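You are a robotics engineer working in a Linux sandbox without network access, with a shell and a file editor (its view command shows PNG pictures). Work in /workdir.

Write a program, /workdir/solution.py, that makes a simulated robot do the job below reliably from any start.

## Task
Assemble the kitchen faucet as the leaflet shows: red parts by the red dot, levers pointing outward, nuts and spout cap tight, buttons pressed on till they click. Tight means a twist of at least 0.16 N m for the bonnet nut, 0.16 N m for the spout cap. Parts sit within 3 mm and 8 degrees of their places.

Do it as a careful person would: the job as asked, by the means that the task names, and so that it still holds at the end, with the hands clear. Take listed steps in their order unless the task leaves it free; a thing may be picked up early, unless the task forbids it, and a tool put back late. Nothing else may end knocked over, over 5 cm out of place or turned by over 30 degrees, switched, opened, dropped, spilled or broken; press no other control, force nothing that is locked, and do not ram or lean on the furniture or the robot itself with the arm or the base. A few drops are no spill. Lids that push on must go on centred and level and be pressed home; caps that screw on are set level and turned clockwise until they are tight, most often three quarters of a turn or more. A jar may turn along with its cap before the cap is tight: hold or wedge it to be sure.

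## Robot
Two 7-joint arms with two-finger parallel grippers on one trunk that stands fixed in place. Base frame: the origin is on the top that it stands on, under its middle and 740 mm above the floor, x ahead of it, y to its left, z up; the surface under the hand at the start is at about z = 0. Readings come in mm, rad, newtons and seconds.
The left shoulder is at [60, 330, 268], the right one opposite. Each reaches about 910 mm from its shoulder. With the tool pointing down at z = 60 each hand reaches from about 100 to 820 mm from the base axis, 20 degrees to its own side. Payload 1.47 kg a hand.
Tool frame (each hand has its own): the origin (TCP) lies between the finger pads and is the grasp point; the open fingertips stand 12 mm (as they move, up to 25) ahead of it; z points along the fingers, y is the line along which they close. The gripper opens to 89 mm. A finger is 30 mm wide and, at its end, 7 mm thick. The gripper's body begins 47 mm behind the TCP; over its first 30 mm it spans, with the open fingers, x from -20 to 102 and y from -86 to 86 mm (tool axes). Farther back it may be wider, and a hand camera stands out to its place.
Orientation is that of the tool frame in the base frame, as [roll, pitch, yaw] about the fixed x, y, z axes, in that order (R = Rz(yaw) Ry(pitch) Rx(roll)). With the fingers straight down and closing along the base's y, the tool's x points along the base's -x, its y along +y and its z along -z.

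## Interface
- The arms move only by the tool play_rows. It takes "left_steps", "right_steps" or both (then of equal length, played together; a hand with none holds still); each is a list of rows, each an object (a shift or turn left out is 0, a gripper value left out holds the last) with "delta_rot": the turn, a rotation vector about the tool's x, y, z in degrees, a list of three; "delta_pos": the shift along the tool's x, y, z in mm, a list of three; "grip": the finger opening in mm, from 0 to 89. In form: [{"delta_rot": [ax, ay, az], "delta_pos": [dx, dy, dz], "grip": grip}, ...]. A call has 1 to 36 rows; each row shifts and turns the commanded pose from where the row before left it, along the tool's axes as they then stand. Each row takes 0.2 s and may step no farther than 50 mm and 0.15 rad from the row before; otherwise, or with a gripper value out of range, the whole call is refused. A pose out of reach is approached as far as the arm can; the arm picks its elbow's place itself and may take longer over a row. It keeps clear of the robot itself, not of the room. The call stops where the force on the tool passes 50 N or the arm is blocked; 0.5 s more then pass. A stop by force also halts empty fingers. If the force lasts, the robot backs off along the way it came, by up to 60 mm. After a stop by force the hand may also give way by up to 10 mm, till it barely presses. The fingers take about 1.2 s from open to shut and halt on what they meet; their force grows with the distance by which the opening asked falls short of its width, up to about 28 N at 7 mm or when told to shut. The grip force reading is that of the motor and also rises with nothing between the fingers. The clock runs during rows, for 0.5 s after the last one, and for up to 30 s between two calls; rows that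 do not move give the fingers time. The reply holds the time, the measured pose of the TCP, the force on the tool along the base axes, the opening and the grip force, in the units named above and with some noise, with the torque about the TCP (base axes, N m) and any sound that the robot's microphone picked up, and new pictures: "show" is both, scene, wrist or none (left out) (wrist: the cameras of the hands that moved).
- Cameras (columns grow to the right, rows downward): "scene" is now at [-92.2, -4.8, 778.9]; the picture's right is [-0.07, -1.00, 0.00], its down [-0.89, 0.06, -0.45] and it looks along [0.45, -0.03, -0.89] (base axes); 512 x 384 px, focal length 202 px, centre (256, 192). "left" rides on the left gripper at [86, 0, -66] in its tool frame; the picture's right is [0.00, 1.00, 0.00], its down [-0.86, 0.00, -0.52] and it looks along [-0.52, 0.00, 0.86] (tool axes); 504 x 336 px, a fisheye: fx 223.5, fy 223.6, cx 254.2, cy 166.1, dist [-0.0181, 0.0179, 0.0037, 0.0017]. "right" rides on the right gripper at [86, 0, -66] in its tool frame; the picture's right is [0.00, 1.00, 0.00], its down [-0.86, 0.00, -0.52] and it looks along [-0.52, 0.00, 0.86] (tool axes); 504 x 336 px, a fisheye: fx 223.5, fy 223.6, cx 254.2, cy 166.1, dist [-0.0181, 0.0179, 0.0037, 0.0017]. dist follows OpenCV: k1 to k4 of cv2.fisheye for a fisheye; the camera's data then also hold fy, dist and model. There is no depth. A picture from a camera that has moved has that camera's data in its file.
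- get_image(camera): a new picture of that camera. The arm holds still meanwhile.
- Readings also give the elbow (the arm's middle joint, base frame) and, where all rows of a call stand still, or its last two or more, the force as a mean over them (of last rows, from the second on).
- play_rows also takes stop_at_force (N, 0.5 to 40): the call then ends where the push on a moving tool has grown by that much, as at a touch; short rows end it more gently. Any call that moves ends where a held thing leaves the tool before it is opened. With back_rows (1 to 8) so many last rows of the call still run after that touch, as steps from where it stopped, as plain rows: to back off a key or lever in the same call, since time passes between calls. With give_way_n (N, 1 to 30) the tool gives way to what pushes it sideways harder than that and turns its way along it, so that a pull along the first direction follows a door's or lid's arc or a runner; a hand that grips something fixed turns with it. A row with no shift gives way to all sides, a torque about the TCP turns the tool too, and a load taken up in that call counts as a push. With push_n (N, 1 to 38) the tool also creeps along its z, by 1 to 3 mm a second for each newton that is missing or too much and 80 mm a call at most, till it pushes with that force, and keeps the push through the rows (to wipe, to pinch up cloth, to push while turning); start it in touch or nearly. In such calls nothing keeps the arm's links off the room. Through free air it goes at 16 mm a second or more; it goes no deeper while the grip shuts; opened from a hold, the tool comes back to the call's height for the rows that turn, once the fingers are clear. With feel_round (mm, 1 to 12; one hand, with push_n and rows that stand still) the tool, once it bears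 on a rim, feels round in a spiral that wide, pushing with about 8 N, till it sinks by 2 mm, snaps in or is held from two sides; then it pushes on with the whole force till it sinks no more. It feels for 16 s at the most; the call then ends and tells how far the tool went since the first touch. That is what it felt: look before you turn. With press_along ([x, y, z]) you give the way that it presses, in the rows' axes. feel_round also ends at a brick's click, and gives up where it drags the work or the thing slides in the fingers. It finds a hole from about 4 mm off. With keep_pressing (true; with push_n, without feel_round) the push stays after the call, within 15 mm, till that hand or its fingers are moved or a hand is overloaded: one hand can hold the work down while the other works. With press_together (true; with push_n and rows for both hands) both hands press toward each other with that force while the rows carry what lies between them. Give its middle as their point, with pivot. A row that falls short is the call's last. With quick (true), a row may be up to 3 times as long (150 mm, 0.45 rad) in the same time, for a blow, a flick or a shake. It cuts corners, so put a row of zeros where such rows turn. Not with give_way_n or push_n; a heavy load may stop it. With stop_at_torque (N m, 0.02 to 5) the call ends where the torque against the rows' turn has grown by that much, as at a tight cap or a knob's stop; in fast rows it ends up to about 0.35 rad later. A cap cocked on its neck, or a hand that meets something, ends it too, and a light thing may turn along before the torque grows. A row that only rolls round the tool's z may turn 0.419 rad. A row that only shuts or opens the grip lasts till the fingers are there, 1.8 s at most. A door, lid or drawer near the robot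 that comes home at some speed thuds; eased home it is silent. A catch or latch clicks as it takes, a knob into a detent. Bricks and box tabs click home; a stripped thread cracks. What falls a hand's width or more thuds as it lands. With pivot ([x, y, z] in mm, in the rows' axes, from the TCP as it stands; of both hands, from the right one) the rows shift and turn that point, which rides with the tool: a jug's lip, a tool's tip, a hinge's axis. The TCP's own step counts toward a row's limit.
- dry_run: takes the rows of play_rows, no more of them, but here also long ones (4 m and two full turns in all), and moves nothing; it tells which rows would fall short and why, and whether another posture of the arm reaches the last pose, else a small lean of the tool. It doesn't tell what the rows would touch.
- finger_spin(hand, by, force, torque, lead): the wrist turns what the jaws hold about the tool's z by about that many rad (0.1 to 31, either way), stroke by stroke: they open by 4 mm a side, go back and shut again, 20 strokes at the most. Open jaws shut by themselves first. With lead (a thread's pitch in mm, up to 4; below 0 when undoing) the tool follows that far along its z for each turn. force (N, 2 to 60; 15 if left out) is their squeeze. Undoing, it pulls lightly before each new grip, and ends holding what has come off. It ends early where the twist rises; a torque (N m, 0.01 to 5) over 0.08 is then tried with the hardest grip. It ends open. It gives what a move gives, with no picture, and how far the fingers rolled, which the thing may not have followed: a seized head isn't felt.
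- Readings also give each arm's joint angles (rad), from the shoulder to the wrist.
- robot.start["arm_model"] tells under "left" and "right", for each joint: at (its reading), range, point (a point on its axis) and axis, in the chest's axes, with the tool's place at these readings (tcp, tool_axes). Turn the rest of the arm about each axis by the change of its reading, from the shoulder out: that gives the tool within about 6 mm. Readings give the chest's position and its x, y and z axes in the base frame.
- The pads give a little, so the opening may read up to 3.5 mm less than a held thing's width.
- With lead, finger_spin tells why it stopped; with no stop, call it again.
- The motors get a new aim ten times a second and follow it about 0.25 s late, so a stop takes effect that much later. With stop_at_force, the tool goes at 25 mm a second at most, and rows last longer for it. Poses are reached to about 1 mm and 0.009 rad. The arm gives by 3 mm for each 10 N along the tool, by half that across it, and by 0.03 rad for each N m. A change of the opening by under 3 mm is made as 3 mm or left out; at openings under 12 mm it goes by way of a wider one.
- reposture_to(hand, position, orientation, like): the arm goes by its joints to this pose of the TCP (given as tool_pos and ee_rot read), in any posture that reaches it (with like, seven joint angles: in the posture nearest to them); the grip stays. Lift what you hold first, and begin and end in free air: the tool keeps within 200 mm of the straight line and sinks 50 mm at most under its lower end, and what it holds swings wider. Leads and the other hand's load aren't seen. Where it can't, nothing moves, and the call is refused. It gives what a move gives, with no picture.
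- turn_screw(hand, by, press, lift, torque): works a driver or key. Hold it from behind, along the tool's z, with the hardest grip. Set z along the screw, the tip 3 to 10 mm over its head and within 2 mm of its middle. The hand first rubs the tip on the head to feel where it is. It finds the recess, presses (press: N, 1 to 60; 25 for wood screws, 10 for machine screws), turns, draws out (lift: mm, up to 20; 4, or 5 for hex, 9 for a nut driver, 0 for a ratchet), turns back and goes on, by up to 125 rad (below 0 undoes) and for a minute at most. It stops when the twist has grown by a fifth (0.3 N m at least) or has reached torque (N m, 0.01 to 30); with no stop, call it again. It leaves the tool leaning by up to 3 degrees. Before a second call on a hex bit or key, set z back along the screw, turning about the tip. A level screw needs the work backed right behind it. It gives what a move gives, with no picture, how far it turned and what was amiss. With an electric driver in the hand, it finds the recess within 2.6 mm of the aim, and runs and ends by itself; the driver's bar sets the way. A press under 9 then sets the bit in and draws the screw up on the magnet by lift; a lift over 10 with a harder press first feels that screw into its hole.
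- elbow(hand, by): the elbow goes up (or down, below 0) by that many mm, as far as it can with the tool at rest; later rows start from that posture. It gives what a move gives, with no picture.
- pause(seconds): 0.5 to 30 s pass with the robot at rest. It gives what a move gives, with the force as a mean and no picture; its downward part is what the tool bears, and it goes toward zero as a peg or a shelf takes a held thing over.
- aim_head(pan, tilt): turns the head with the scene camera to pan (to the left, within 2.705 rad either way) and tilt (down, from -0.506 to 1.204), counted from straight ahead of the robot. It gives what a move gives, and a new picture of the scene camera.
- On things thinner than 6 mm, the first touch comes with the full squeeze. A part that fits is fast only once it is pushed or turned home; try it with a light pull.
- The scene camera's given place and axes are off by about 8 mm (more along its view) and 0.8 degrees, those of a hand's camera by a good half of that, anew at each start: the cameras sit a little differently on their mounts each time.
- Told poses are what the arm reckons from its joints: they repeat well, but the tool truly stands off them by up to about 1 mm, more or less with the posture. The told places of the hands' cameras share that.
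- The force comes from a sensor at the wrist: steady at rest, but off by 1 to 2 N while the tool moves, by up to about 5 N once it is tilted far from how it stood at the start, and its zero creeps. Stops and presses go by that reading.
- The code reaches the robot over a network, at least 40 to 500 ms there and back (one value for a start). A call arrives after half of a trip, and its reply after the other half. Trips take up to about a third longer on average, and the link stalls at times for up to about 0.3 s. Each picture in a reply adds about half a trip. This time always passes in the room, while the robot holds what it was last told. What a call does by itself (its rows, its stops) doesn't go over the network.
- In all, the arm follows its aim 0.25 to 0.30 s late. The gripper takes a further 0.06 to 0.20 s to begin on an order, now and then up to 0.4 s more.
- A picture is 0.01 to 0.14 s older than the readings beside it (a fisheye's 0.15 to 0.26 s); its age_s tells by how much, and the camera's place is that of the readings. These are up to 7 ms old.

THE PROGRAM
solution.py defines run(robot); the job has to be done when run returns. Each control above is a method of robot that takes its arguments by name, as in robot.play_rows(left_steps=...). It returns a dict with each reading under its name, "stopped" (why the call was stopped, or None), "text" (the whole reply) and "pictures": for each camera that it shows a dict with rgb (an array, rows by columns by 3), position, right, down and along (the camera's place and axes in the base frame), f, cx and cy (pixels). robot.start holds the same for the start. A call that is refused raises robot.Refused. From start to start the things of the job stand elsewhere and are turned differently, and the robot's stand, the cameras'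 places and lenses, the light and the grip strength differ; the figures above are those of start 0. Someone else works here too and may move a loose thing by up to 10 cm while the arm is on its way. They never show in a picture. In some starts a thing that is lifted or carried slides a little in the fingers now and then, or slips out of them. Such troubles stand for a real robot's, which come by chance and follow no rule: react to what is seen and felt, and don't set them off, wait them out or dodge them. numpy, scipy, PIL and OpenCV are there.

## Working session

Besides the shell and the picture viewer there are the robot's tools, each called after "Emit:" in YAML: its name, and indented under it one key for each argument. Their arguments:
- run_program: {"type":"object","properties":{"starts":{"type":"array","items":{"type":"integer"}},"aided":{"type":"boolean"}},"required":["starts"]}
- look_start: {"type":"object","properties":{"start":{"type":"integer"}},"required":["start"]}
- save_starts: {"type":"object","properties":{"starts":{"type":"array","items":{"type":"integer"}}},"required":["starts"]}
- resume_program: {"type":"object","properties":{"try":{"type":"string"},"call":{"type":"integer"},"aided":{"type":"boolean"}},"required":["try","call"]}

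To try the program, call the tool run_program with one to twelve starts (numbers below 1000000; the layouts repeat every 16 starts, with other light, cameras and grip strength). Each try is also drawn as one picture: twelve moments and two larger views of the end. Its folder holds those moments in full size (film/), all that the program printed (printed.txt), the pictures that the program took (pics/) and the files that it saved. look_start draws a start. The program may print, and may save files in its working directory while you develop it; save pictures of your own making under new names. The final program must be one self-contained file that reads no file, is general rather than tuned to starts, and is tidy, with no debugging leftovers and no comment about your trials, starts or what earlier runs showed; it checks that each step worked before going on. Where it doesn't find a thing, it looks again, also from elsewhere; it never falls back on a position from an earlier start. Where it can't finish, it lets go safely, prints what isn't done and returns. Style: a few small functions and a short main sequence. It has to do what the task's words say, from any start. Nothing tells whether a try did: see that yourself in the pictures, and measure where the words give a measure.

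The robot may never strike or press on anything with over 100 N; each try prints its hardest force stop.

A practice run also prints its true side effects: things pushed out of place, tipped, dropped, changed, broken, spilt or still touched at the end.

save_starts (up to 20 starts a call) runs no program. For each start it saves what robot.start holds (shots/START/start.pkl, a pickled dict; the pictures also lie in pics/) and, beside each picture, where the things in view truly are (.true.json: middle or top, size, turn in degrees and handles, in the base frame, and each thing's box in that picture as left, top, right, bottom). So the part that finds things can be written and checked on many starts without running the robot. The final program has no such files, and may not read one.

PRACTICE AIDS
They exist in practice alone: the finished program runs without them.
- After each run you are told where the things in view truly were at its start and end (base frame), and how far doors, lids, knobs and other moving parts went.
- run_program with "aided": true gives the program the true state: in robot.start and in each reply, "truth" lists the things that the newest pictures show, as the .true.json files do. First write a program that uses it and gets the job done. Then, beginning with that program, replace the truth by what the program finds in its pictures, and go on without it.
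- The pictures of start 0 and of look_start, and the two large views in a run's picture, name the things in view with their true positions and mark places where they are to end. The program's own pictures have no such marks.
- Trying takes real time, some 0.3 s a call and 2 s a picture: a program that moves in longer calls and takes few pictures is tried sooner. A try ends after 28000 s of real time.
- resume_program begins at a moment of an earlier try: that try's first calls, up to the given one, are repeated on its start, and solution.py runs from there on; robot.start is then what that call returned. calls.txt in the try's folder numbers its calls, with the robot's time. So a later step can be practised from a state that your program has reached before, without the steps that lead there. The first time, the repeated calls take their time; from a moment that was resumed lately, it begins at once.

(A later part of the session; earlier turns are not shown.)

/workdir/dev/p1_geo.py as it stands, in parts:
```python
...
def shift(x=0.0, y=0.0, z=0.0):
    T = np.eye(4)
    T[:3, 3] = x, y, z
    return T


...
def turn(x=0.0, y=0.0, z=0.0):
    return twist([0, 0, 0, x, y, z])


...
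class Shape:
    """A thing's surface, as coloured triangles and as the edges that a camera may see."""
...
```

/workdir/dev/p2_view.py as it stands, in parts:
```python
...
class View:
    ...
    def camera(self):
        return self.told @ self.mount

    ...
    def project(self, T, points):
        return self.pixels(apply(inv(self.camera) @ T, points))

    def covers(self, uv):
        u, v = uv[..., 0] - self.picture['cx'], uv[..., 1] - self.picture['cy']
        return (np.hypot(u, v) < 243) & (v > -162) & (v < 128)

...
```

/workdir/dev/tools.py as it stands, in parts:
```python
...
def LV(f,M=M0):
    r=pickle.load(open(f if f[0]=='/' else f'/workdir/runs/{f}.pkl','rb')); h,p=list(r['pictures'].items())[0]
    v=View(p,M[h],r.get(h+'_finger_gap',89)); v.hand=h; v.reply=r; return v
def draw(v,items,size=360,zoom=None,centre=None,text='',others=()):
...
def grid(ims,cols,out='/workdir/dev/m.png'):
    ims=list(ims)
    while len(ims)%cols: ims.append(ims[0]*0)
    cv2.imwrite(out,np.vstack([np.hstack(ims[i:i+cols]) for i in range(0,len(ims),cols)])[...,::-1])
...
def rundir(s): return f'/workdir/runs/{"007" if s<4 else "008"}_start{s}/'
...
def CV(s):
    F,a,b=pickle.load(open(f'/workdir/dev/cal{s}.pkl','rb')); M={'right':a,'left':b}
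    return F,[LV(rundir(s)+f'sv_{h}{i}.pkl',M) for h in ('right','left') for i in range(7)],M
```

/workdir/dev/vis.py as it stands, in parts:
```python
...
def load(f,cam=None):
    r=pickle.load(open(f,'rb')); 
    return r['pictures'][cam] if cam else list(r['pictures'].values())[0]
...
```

View /workdir/dev/m.png

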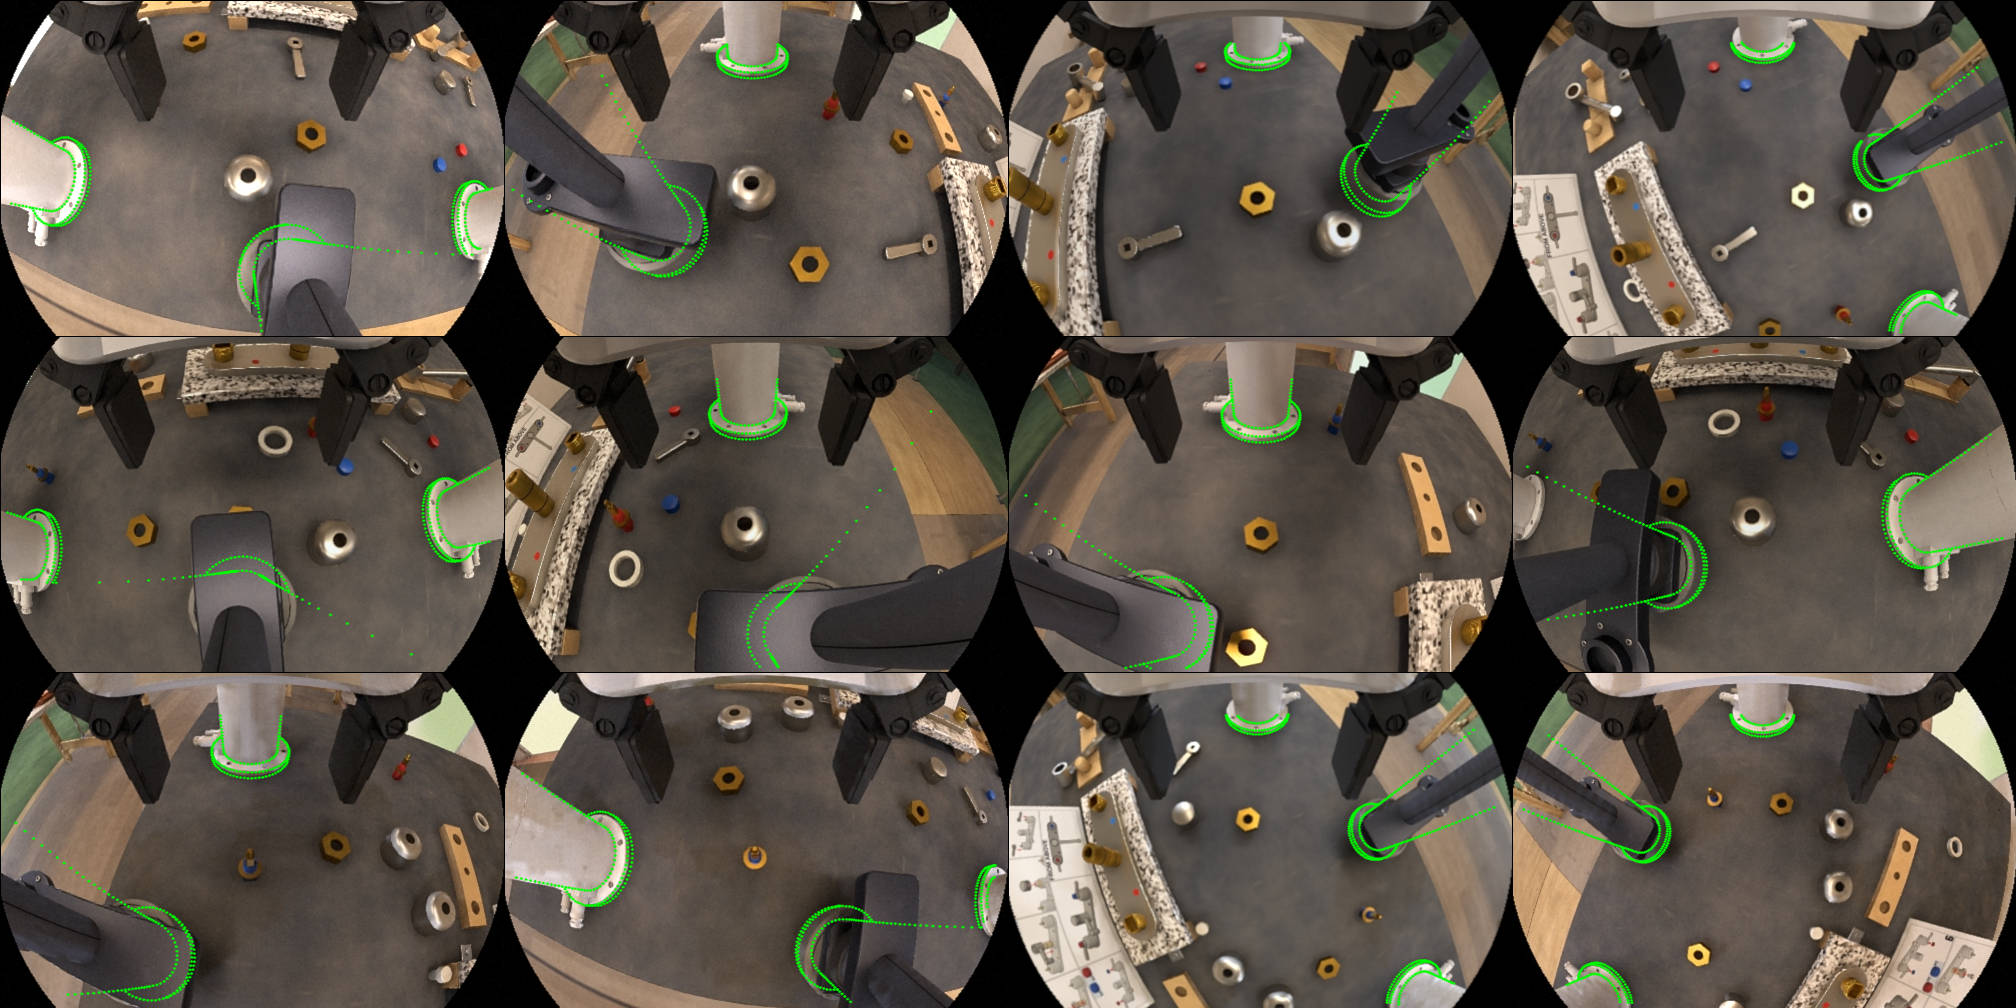

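```bash
cd /workdir/dev; cat > t13.py <<'E'
from tools import *
def mast(d): return [rod('',d['r'],0,d['h']),box('',d['x0'],d['x1'],-d['w'],d['w'],d['z0'],d['z1']),rod('',d['b'],0,400,at=shift(d['bx'],0,d['z1'])@turn(y=d['a']))]
VV=[]
for s in (3,13,9):
    F,V,M=CV(s); V+=[LV(f,M) for f in glob.glob(rundir(s)+'near*.pkl')]
    V=[v for v in V if v.covers(v.project(np.eye(4),np.array([[0,0,50.]])))[0]]
    V.sort(key=lambda v:norm(v.camera[:2,3])); VV+=V[:4]
def tri(obs):
    def f(p): return np.concatenate([VV[i].project(np.eye(4),p[None])[0]-(np.array([503,335])-np.array([u%504,w%336])) for i,u,w in obs])
    r=least_squares(f,np.array([30,0,100.])); return r.x.round(1),abs(r.fun).max().round(1)
print(tri([(0,281,186),(1,713,165)]),tri([(0,353,189),(1,697,241)]))
print(tri([(4,192,516),(7,1605,470),(5,700,590)]),tri([(4,269,512),(7,1652,470),(5,700,590)][:2]))
print(tri([(8,190,945),(9,862,873)]),tri([(9,915,873),(8,160,990)]))
d=dict(r=50,h=12,x0=-100,x1=45,w=22,z0=95,z1=125,b=14,bx=-20,a=-5)
S=Shape(*mast(d),spacing=4)
grid([draw(v,[(S,np.eye(4))],(504,336),1,np.array([252,168])) for v in VV],4)
E
python t13.py
```

```text
(array([ 69.7,  26. , 103.6]), np.float64(0.5)) (array([ 71. , -24.3, 107.3]), np.float64(0.1))
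(array([ 63.5,  -5.6, 139.9]), np.float64(42.5)) (array([ 70.5, -26.7, 107. ]), np.float64(0.4))
(array([69.5, 18.5, 92.9]), np.float64(3.8)) (array([ 67.5,  -8.5, 127.1]), np.float64(3.0))
```

View /workdir/dev/m.png

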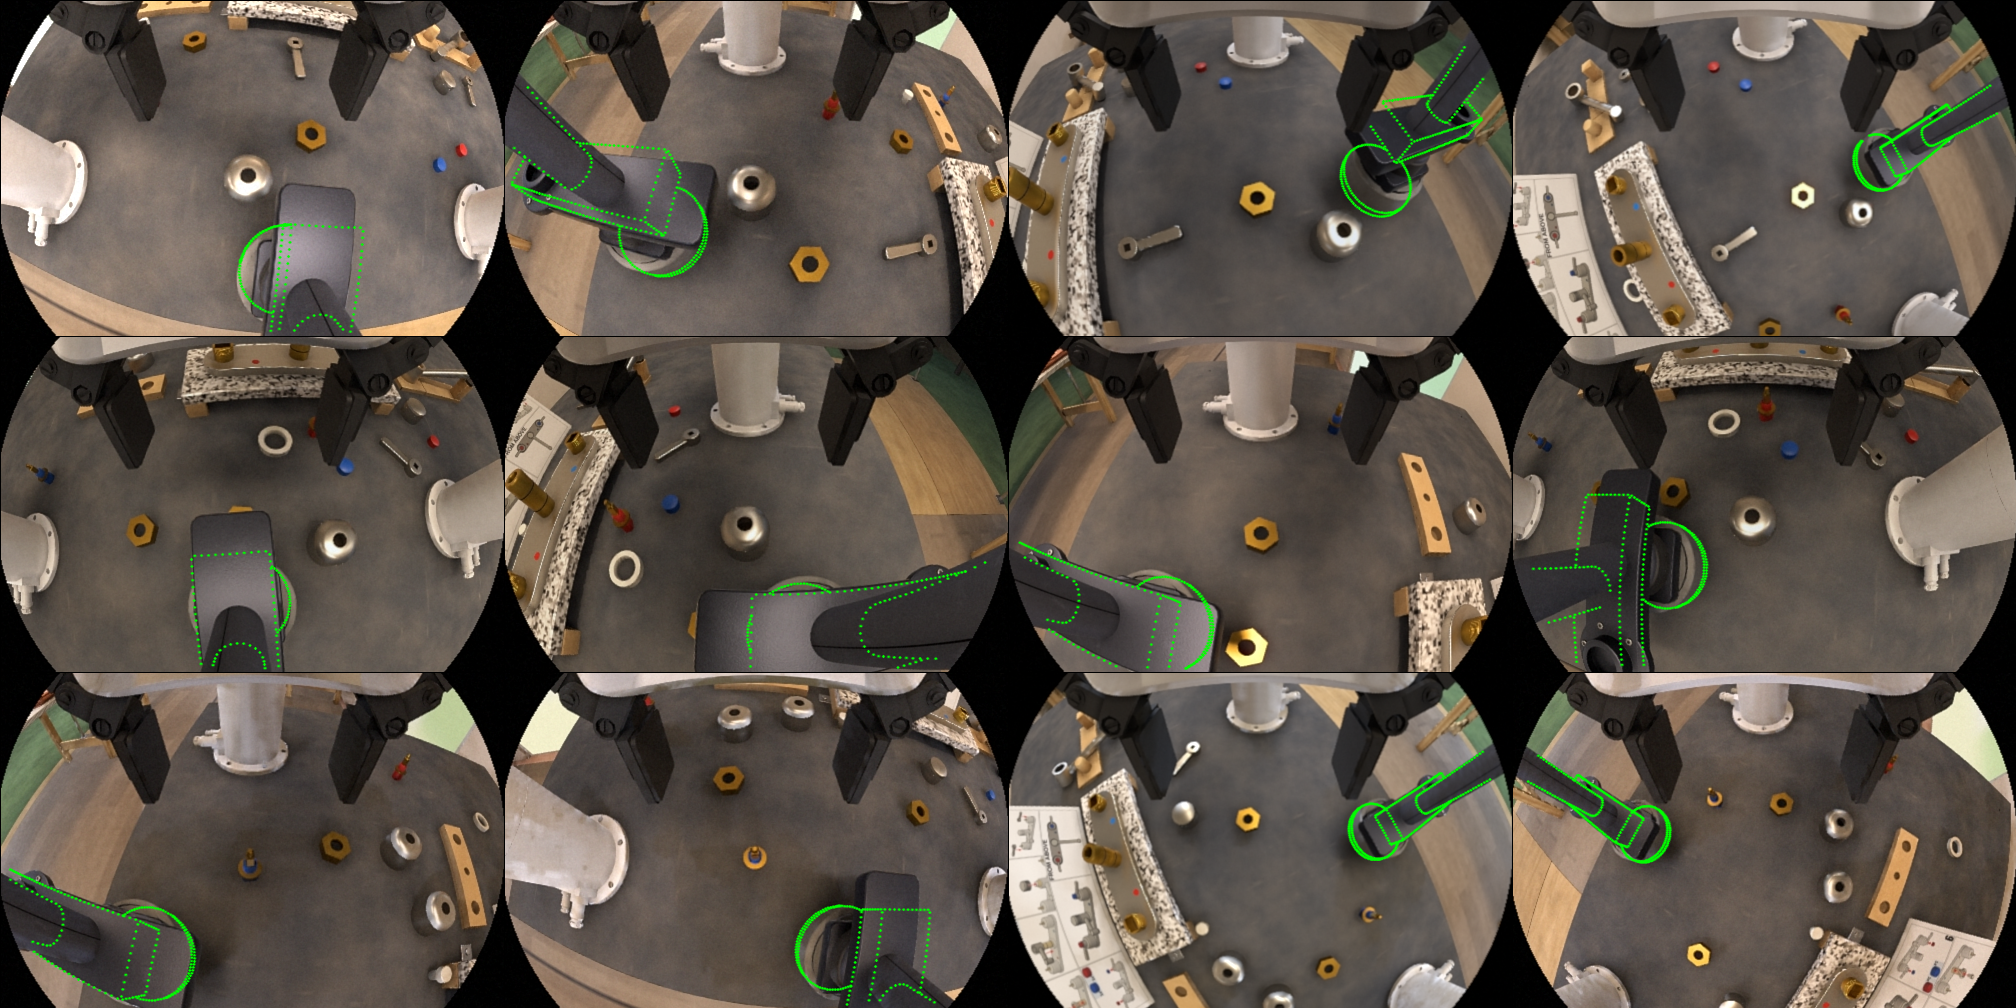

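```bash
cd /workdir/dev; cat e6.py | head -60; grep -h -n "" ../runs/016_start0/calls.txt | head -30; python - <<'E'
import pickle
r=pickle.load(open('/workdir/runs/017_start0/but2_done.pkl','rb')) if 0 else pickle.load(open('/workdir/runs/009_start0/cc_down.pkl','rb'))
print(r['text'][:1500]); print({k:v for k,v in r.items() if k not in('text','pictures','truth')})
E
```

```text
def run(robot):
    L=Arm(robot,'left'); R=Arm(robot,'right')
    R.go([330,-330,360],rz(180)@DOWN); L.go([330,330,400],rz(180)@DOWN)
    Q=rz(270)@ry(-50)@DOWN
    L.go([330,190,310],Q); 
    for k,(yaw,g) in enumerate([(180,89),(90,89),(90,45),(90,18),(270,45),(135,45)]):
        R.go([330,-120,300],rz(yaw)@DOWN,grip=g); R.grip(g); L.keep(f'hand{k}')
1:1 7.8 s play_rows
2:2 9.2 s play_rows
3:3 17.1 s play_rows
4:4 18.4 s play_rows
5:5 19.3 s play_rows
6:6 25.4 s play_rows
7:7 26.9 s play_rows
8:8 28.8 s play_rows
9:9 30.3 s play_rows
10:10 32.2 s play_rows
11:11 33.1 s play_rows
12:12 34.8 s play_rows
13:13 35.7 s play_rows
14:14 36.6 s play_rows
15:15 39.5 s play_rows
16:16 40.4 s play_rows
17:17 42.0 s play_rows
18:18 43.3 s play_rows
19:19 44.2 s play_rows
20:20 45.4 s play_rows
21:21 50.9 s play_rows
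22:22 51.8 s play_rows
23:23 57.1 s play_rows
24:24 58.6 s play_rows
25:25 60.5 s play_rows
26:26 62.2 s play_rows
27:27 63.9 s play_rows
28:28 64.8 s play_rows
29:29 67.0 s play_rows
30:30 67.9 s play_rows
time_s: 40.4
left_tool_pos: [89.1, 698.4, 338.4]
left_ee_rot: [3.141, 0.002, 1.487]
left_ft_force: [0.1, -0.1, -0.3]
left_mean force: [0.19, 0.06, -0.3]
left_torque: [0.02, 0.01, 0.0]
left_finger_gap: 88.8
left_grasp_force: 0.0
left_joint angles: [-0.48, -0.562, -0.757, 2.072, -0.375, 1.504, 0.36]
left_elbow: [-66.1, 305.0, 536.2]
right_tool_pos: [401.8, -151.9, 113.8]
right_ee_rot: [-3.14, -0.002, -0.003]
right_ft_force: [0.1, 0.1, 0.0]
right_mean force: [-0.03, -0.06, 0.16]
right_torque: [-0.04, 0.03, -0.01]
right_finger_gap: 14.0
right_grasp_force: 28.3
right_joint angles: [0.391, -0.099, 0.089, 2.513, 0.014, 0.724, 0.475]
right_elbow: [79.0, -317.0, 565.1]
right joints allow a turn about the tool's z of: [2.618, -3.491]
chest position: [0.1, -0.2, 267.7]
chest axes: [[1.0, 0.0, 0.0], [0.0, 1.0, 0.0], [0.0, 0.0, 1.0]]
head pan, tilt: [-0.07, 1.1]
{'stopped': None, 'time_s': 40.4, 'left_tool_pos': [89.1, 698.4, 338.4], 'left_ee_rot': [3.141, 0.002, 1.487], 'left_ft_force': [0.1, -0.1, -0.3], 'left_mean force': [0.19, 0.06, -0.3], 'left_torque': [0.02, 0.01, 0.0], 'left_finger_gap': 88.8, 'left_grasp_force': 0.0, 'left_joint angles': [-0.48, -0.562, -0.757, 2.072, -0.375, 1.504, 0.36], 'left_elbow': [-66.1, 305.0, 536.2], 'right_tool_pos': [401.8, -151.9, 113.8], 'right_ee_rot': [-3.14, -0.002, -0.003], 'right_ft_force': [0.1, 0.1, 0.0], 'right_mean force': [-0.03, -0.06, 0.16], 'right_torque': [-0.04, 0.03, -0.01], 'right_finger_gap': 14.0, 'right_grasp_force': 28.3, 'right_joint angles': [0.391, -0.099, 0.089, 2.513, 0.014, 0.724, 0.475], 'right_elbow': [79.0, -317.0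, 565.1], "right joints allow a turn about the tool's z of": [2.618, -3.491], 'chest position': [0.1, -0.2, 267.7], 'chest axes': [[1.0, 0.0, 0.0], [0.0, 1.0, 0.0], [0.0, 0.0, 1.0]], 'head pan, tilt': [-0.07, 1.1]}
```

```bash
cd /workdir/runs; cut -c1-330 010_start0/printed.txt | head -30; echo; cut -c1-330 015_start0/printed.txt | head -30; echo;  cut -c1-400 016_start0/printed.txt | head -20
```

```text
spin t=117.4 p=[400.5, 52.0, 104.9] rot=[-3.14, 0.002, -3.14] F=[0.0, 0.0, -0.1] T=[0.0, -0.01, 0.0] gap=51.3 gf=0.0 stop=None ['fingers rolled: 3.142', 'strokes: 2']
   truth [([173.0, 4.0, 8.0], -149.0, 0), ([400.0, 52.0, 86.0], -90.0, 0)]
spin t=143.4 p=[400.2, 51.8, 104.1] rot=[3.138, 0.0, -3.141] F=[0.0, 0.1, -0.4] T=[-0.01, -0.02, -0.01] gap=51.3 gf=0.0 stop=None ['fingers rolled: 3.142', 'strokes: 3']
   truth [([173.0, 4.0, 8.0], -149.0, 0), ([400.0, 52.0, 85.0], 90.0, 0)]
spin t=169.3 p=[400.4, 51.8, 103.6] rot=[3.138, 0.0, 3.14] F=[-0.2, 0.3, -0.3] T=[-0.04, -0.03, -0.01] gap=51.3 gf=0.0 stop=None ['fingers rolled: 3.142', 'strokes: 3']
   truth [([173.0, 4.0, 8.0], -149.0, 0), ([400.0, 52.0, 85.0], -90.0, 0)]
spin t=195.5 p=[399.2, 52.0, 103.0] rot=[-3.14, 0.005, 3.138] F=[0.0, 0.5, -0.2] T=[-0.07, -0.01, -0.01] gap=51.3 gf=0.0 stop=None ['fingers rolled: 3.142', 'strokes: 3']
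   truth [([173.0, 4.0, 8.0], -149.0, 0), ([400.0, 52.0, 84.0], 90.0, 0)]
spin t=221.3 p=[399.7, 52.1, 102.1] rot=[-3.138, 0.0, 3.131] F=[-0.3, 0.4, -0.3] T=[-0.06, -0.05, -0.01] gap=51.3 gf=0.0 stop=None ['fingers rolled: 3.142', 'strokes: 3']
   truth [([173.0, 4.0, 8.0], -149.0, 0), ([400.0, 52.0, 83.0], -91.0, 0)]
time_s: 221.3
left_tool_pos: [399.7, 52.1, 102.1]
left_ee_rot: [-3.138, 0.0, 3.131]
left_ft_force: [-0.3, 0.4, -0.3]
left_mean force: [-0.24, 0.38, -0.32]
left_torque: [-0.06, -0.05, -0.01]
left_finger_gap: 51.3
left_grasp_force: 0.0
left_joint angles: [0.204, 0.101, 0.482, 2.332, -0.066, 0.719, -2.417]
left_elbow: [128.9, 291.1, 555.0]
right_tool_pos: [90.9, -699.9, 341.5]
right_ee_rot: [3.142, 0.0, -1.484]
right_ft_force: [-0.1, 0.3, -0.2]
right_mean force: [0.01, 0.19, -0.25]
right_torque: [-0.04, -0.01, -0.01]
right_finger_gap: 39.7
right_grasp_force: 0.0
right_joint angles: [-0.487, -0.548, -0.749, 2.061, -0.365, 1.506, 0.349]
right_elbow: [-63.1, -304.9, 537.8]
chest position: [0.1, -0.2, 267.7]

sp at 536.5 [ 336.1 -451.8   60.1] [-0.3  1.2  3.4] [-0.01  0.    0.01] 49.7  []
sp shut 538.4 [ 336.1 -451.6   60.1] [-0.2  1.3  0.7] [-0.19  0.08  0.02] 40.0  []
sp up 541.0 [ 336.3 -451.3  229.9] [-0.4  0.5 -2.1] [-0.18  0.05  0.01] 40.0  []
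   truth [([373.0, -398.0, 199.0], 144.0, 15)]
   truth [([329.0, -49.0, 193.0], -90.0, 0)]
sp down 554.5 [400.7 -49.8 127.9] [-0.6  0.6 -1.5] [-0.1  -0.22  0.  ] 40.0 stopped in row 22 (right hand): the force on the tool changed by as mu []
   truth [([329.0, -50.0, 114.0], -90.0, 0)]
   truth [([328.0, -50.0, 111.0], -90.0, 4)]

cap shut 572.1 [ 337.6 -263.4   31.9] [-0.5  0.6  0.1] [-0.09 -0.06 -0.01] 40.0  []
cap down 587.6 [400.7 -50.3 148.6] [ 0.7  1.3 -2.2] [-0.01  0.   -0.02] 40.0 stopped in row 16 (right hand): the force on the tool changed by as mu []
   truth [([400.0, -50.0, 132.0], -114.0, 0)]
roll 592.3 [400.1 -49.7 147.6] [ 0.4  3.  -1.5] [-0.11  0.02  0.02] 40.0  []
roll 602.5 [400.1 -49.7 147.4] [-0.4  0.4  2.8] [-0.1  -0.02  0.03] 40.0  []
roll 612.9 [400.1 -49.8 146.2] [0.2 3.7 0.1] [-0.09  0.02  0.03] 40.0  []
roll 623.0 [400.  -50.2 144.7] [0.  0.4 0.1] [-0.06 -0.03  0.02] 40.0  []
roll 631.0 [400.3 -50.1 144.2] [-0.9  1.   0. ] [-0.06 -0.07 -0.29] 39.7 stopped in row 6 (right hand): the torque grew by the amount asked; th []
   truth [([400.0, -50.0, 128.0], -108.0, 0)]
spin 645.2 [400.3 -50.  143.8] [-0.3  0.  -0.2] [ 0.   -0.04  0.  ] 58.9 the twist at the wrist rose to the torque asked for []
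['fingers rolled: 0.0', 'strokes: 2', 'stopped: the twist at the wrist rose to the torque asked for']
   truth [([400.0, -50.0, 128.0], -108.0, 0)]
   truth [([330.0, -48.0, 114.0], -92.0, 0)]
lev1 shut 659.9 [ 158.9 -107.4   26.2] [-0.2  0.5  0.2] [-0.07 -0.01 -0.01] 25.9  []
lev1 down 672.1 [ 400.5 -152.   128.4] [-0.7  0.1  0.5] [ 0.   -0.05 -0.01] 25.9 stopped in row 13 (right hand): the force on the tool changed by as mu []
   truth [([400.0, -179.0, 110.0], -90.0, 0), ([145.0, -169.0, 8.0], -169.0, 0)]
   truth [([400.0, -178.0, 108.0], -90.0, 7), ([145.0, -169.0, 8.0], -169.0, 0)]
lev2 shut 686.6 [ 170.6 -163.6   60.5] [-0.4  0.7 -0.1] [-0.11 -0.04 -0.01] 0.0  []
lev2 down 697.4 [401.3  53.5 147.3] [-0.9  0.1  1. ] [-0.1  -0.05 -0.01] 0.0 stopped in row 8 (right hand): the force on the tool changed by as muc []
   truth [([145.0, -169.0, 8.0], -169.0, 0)]
```

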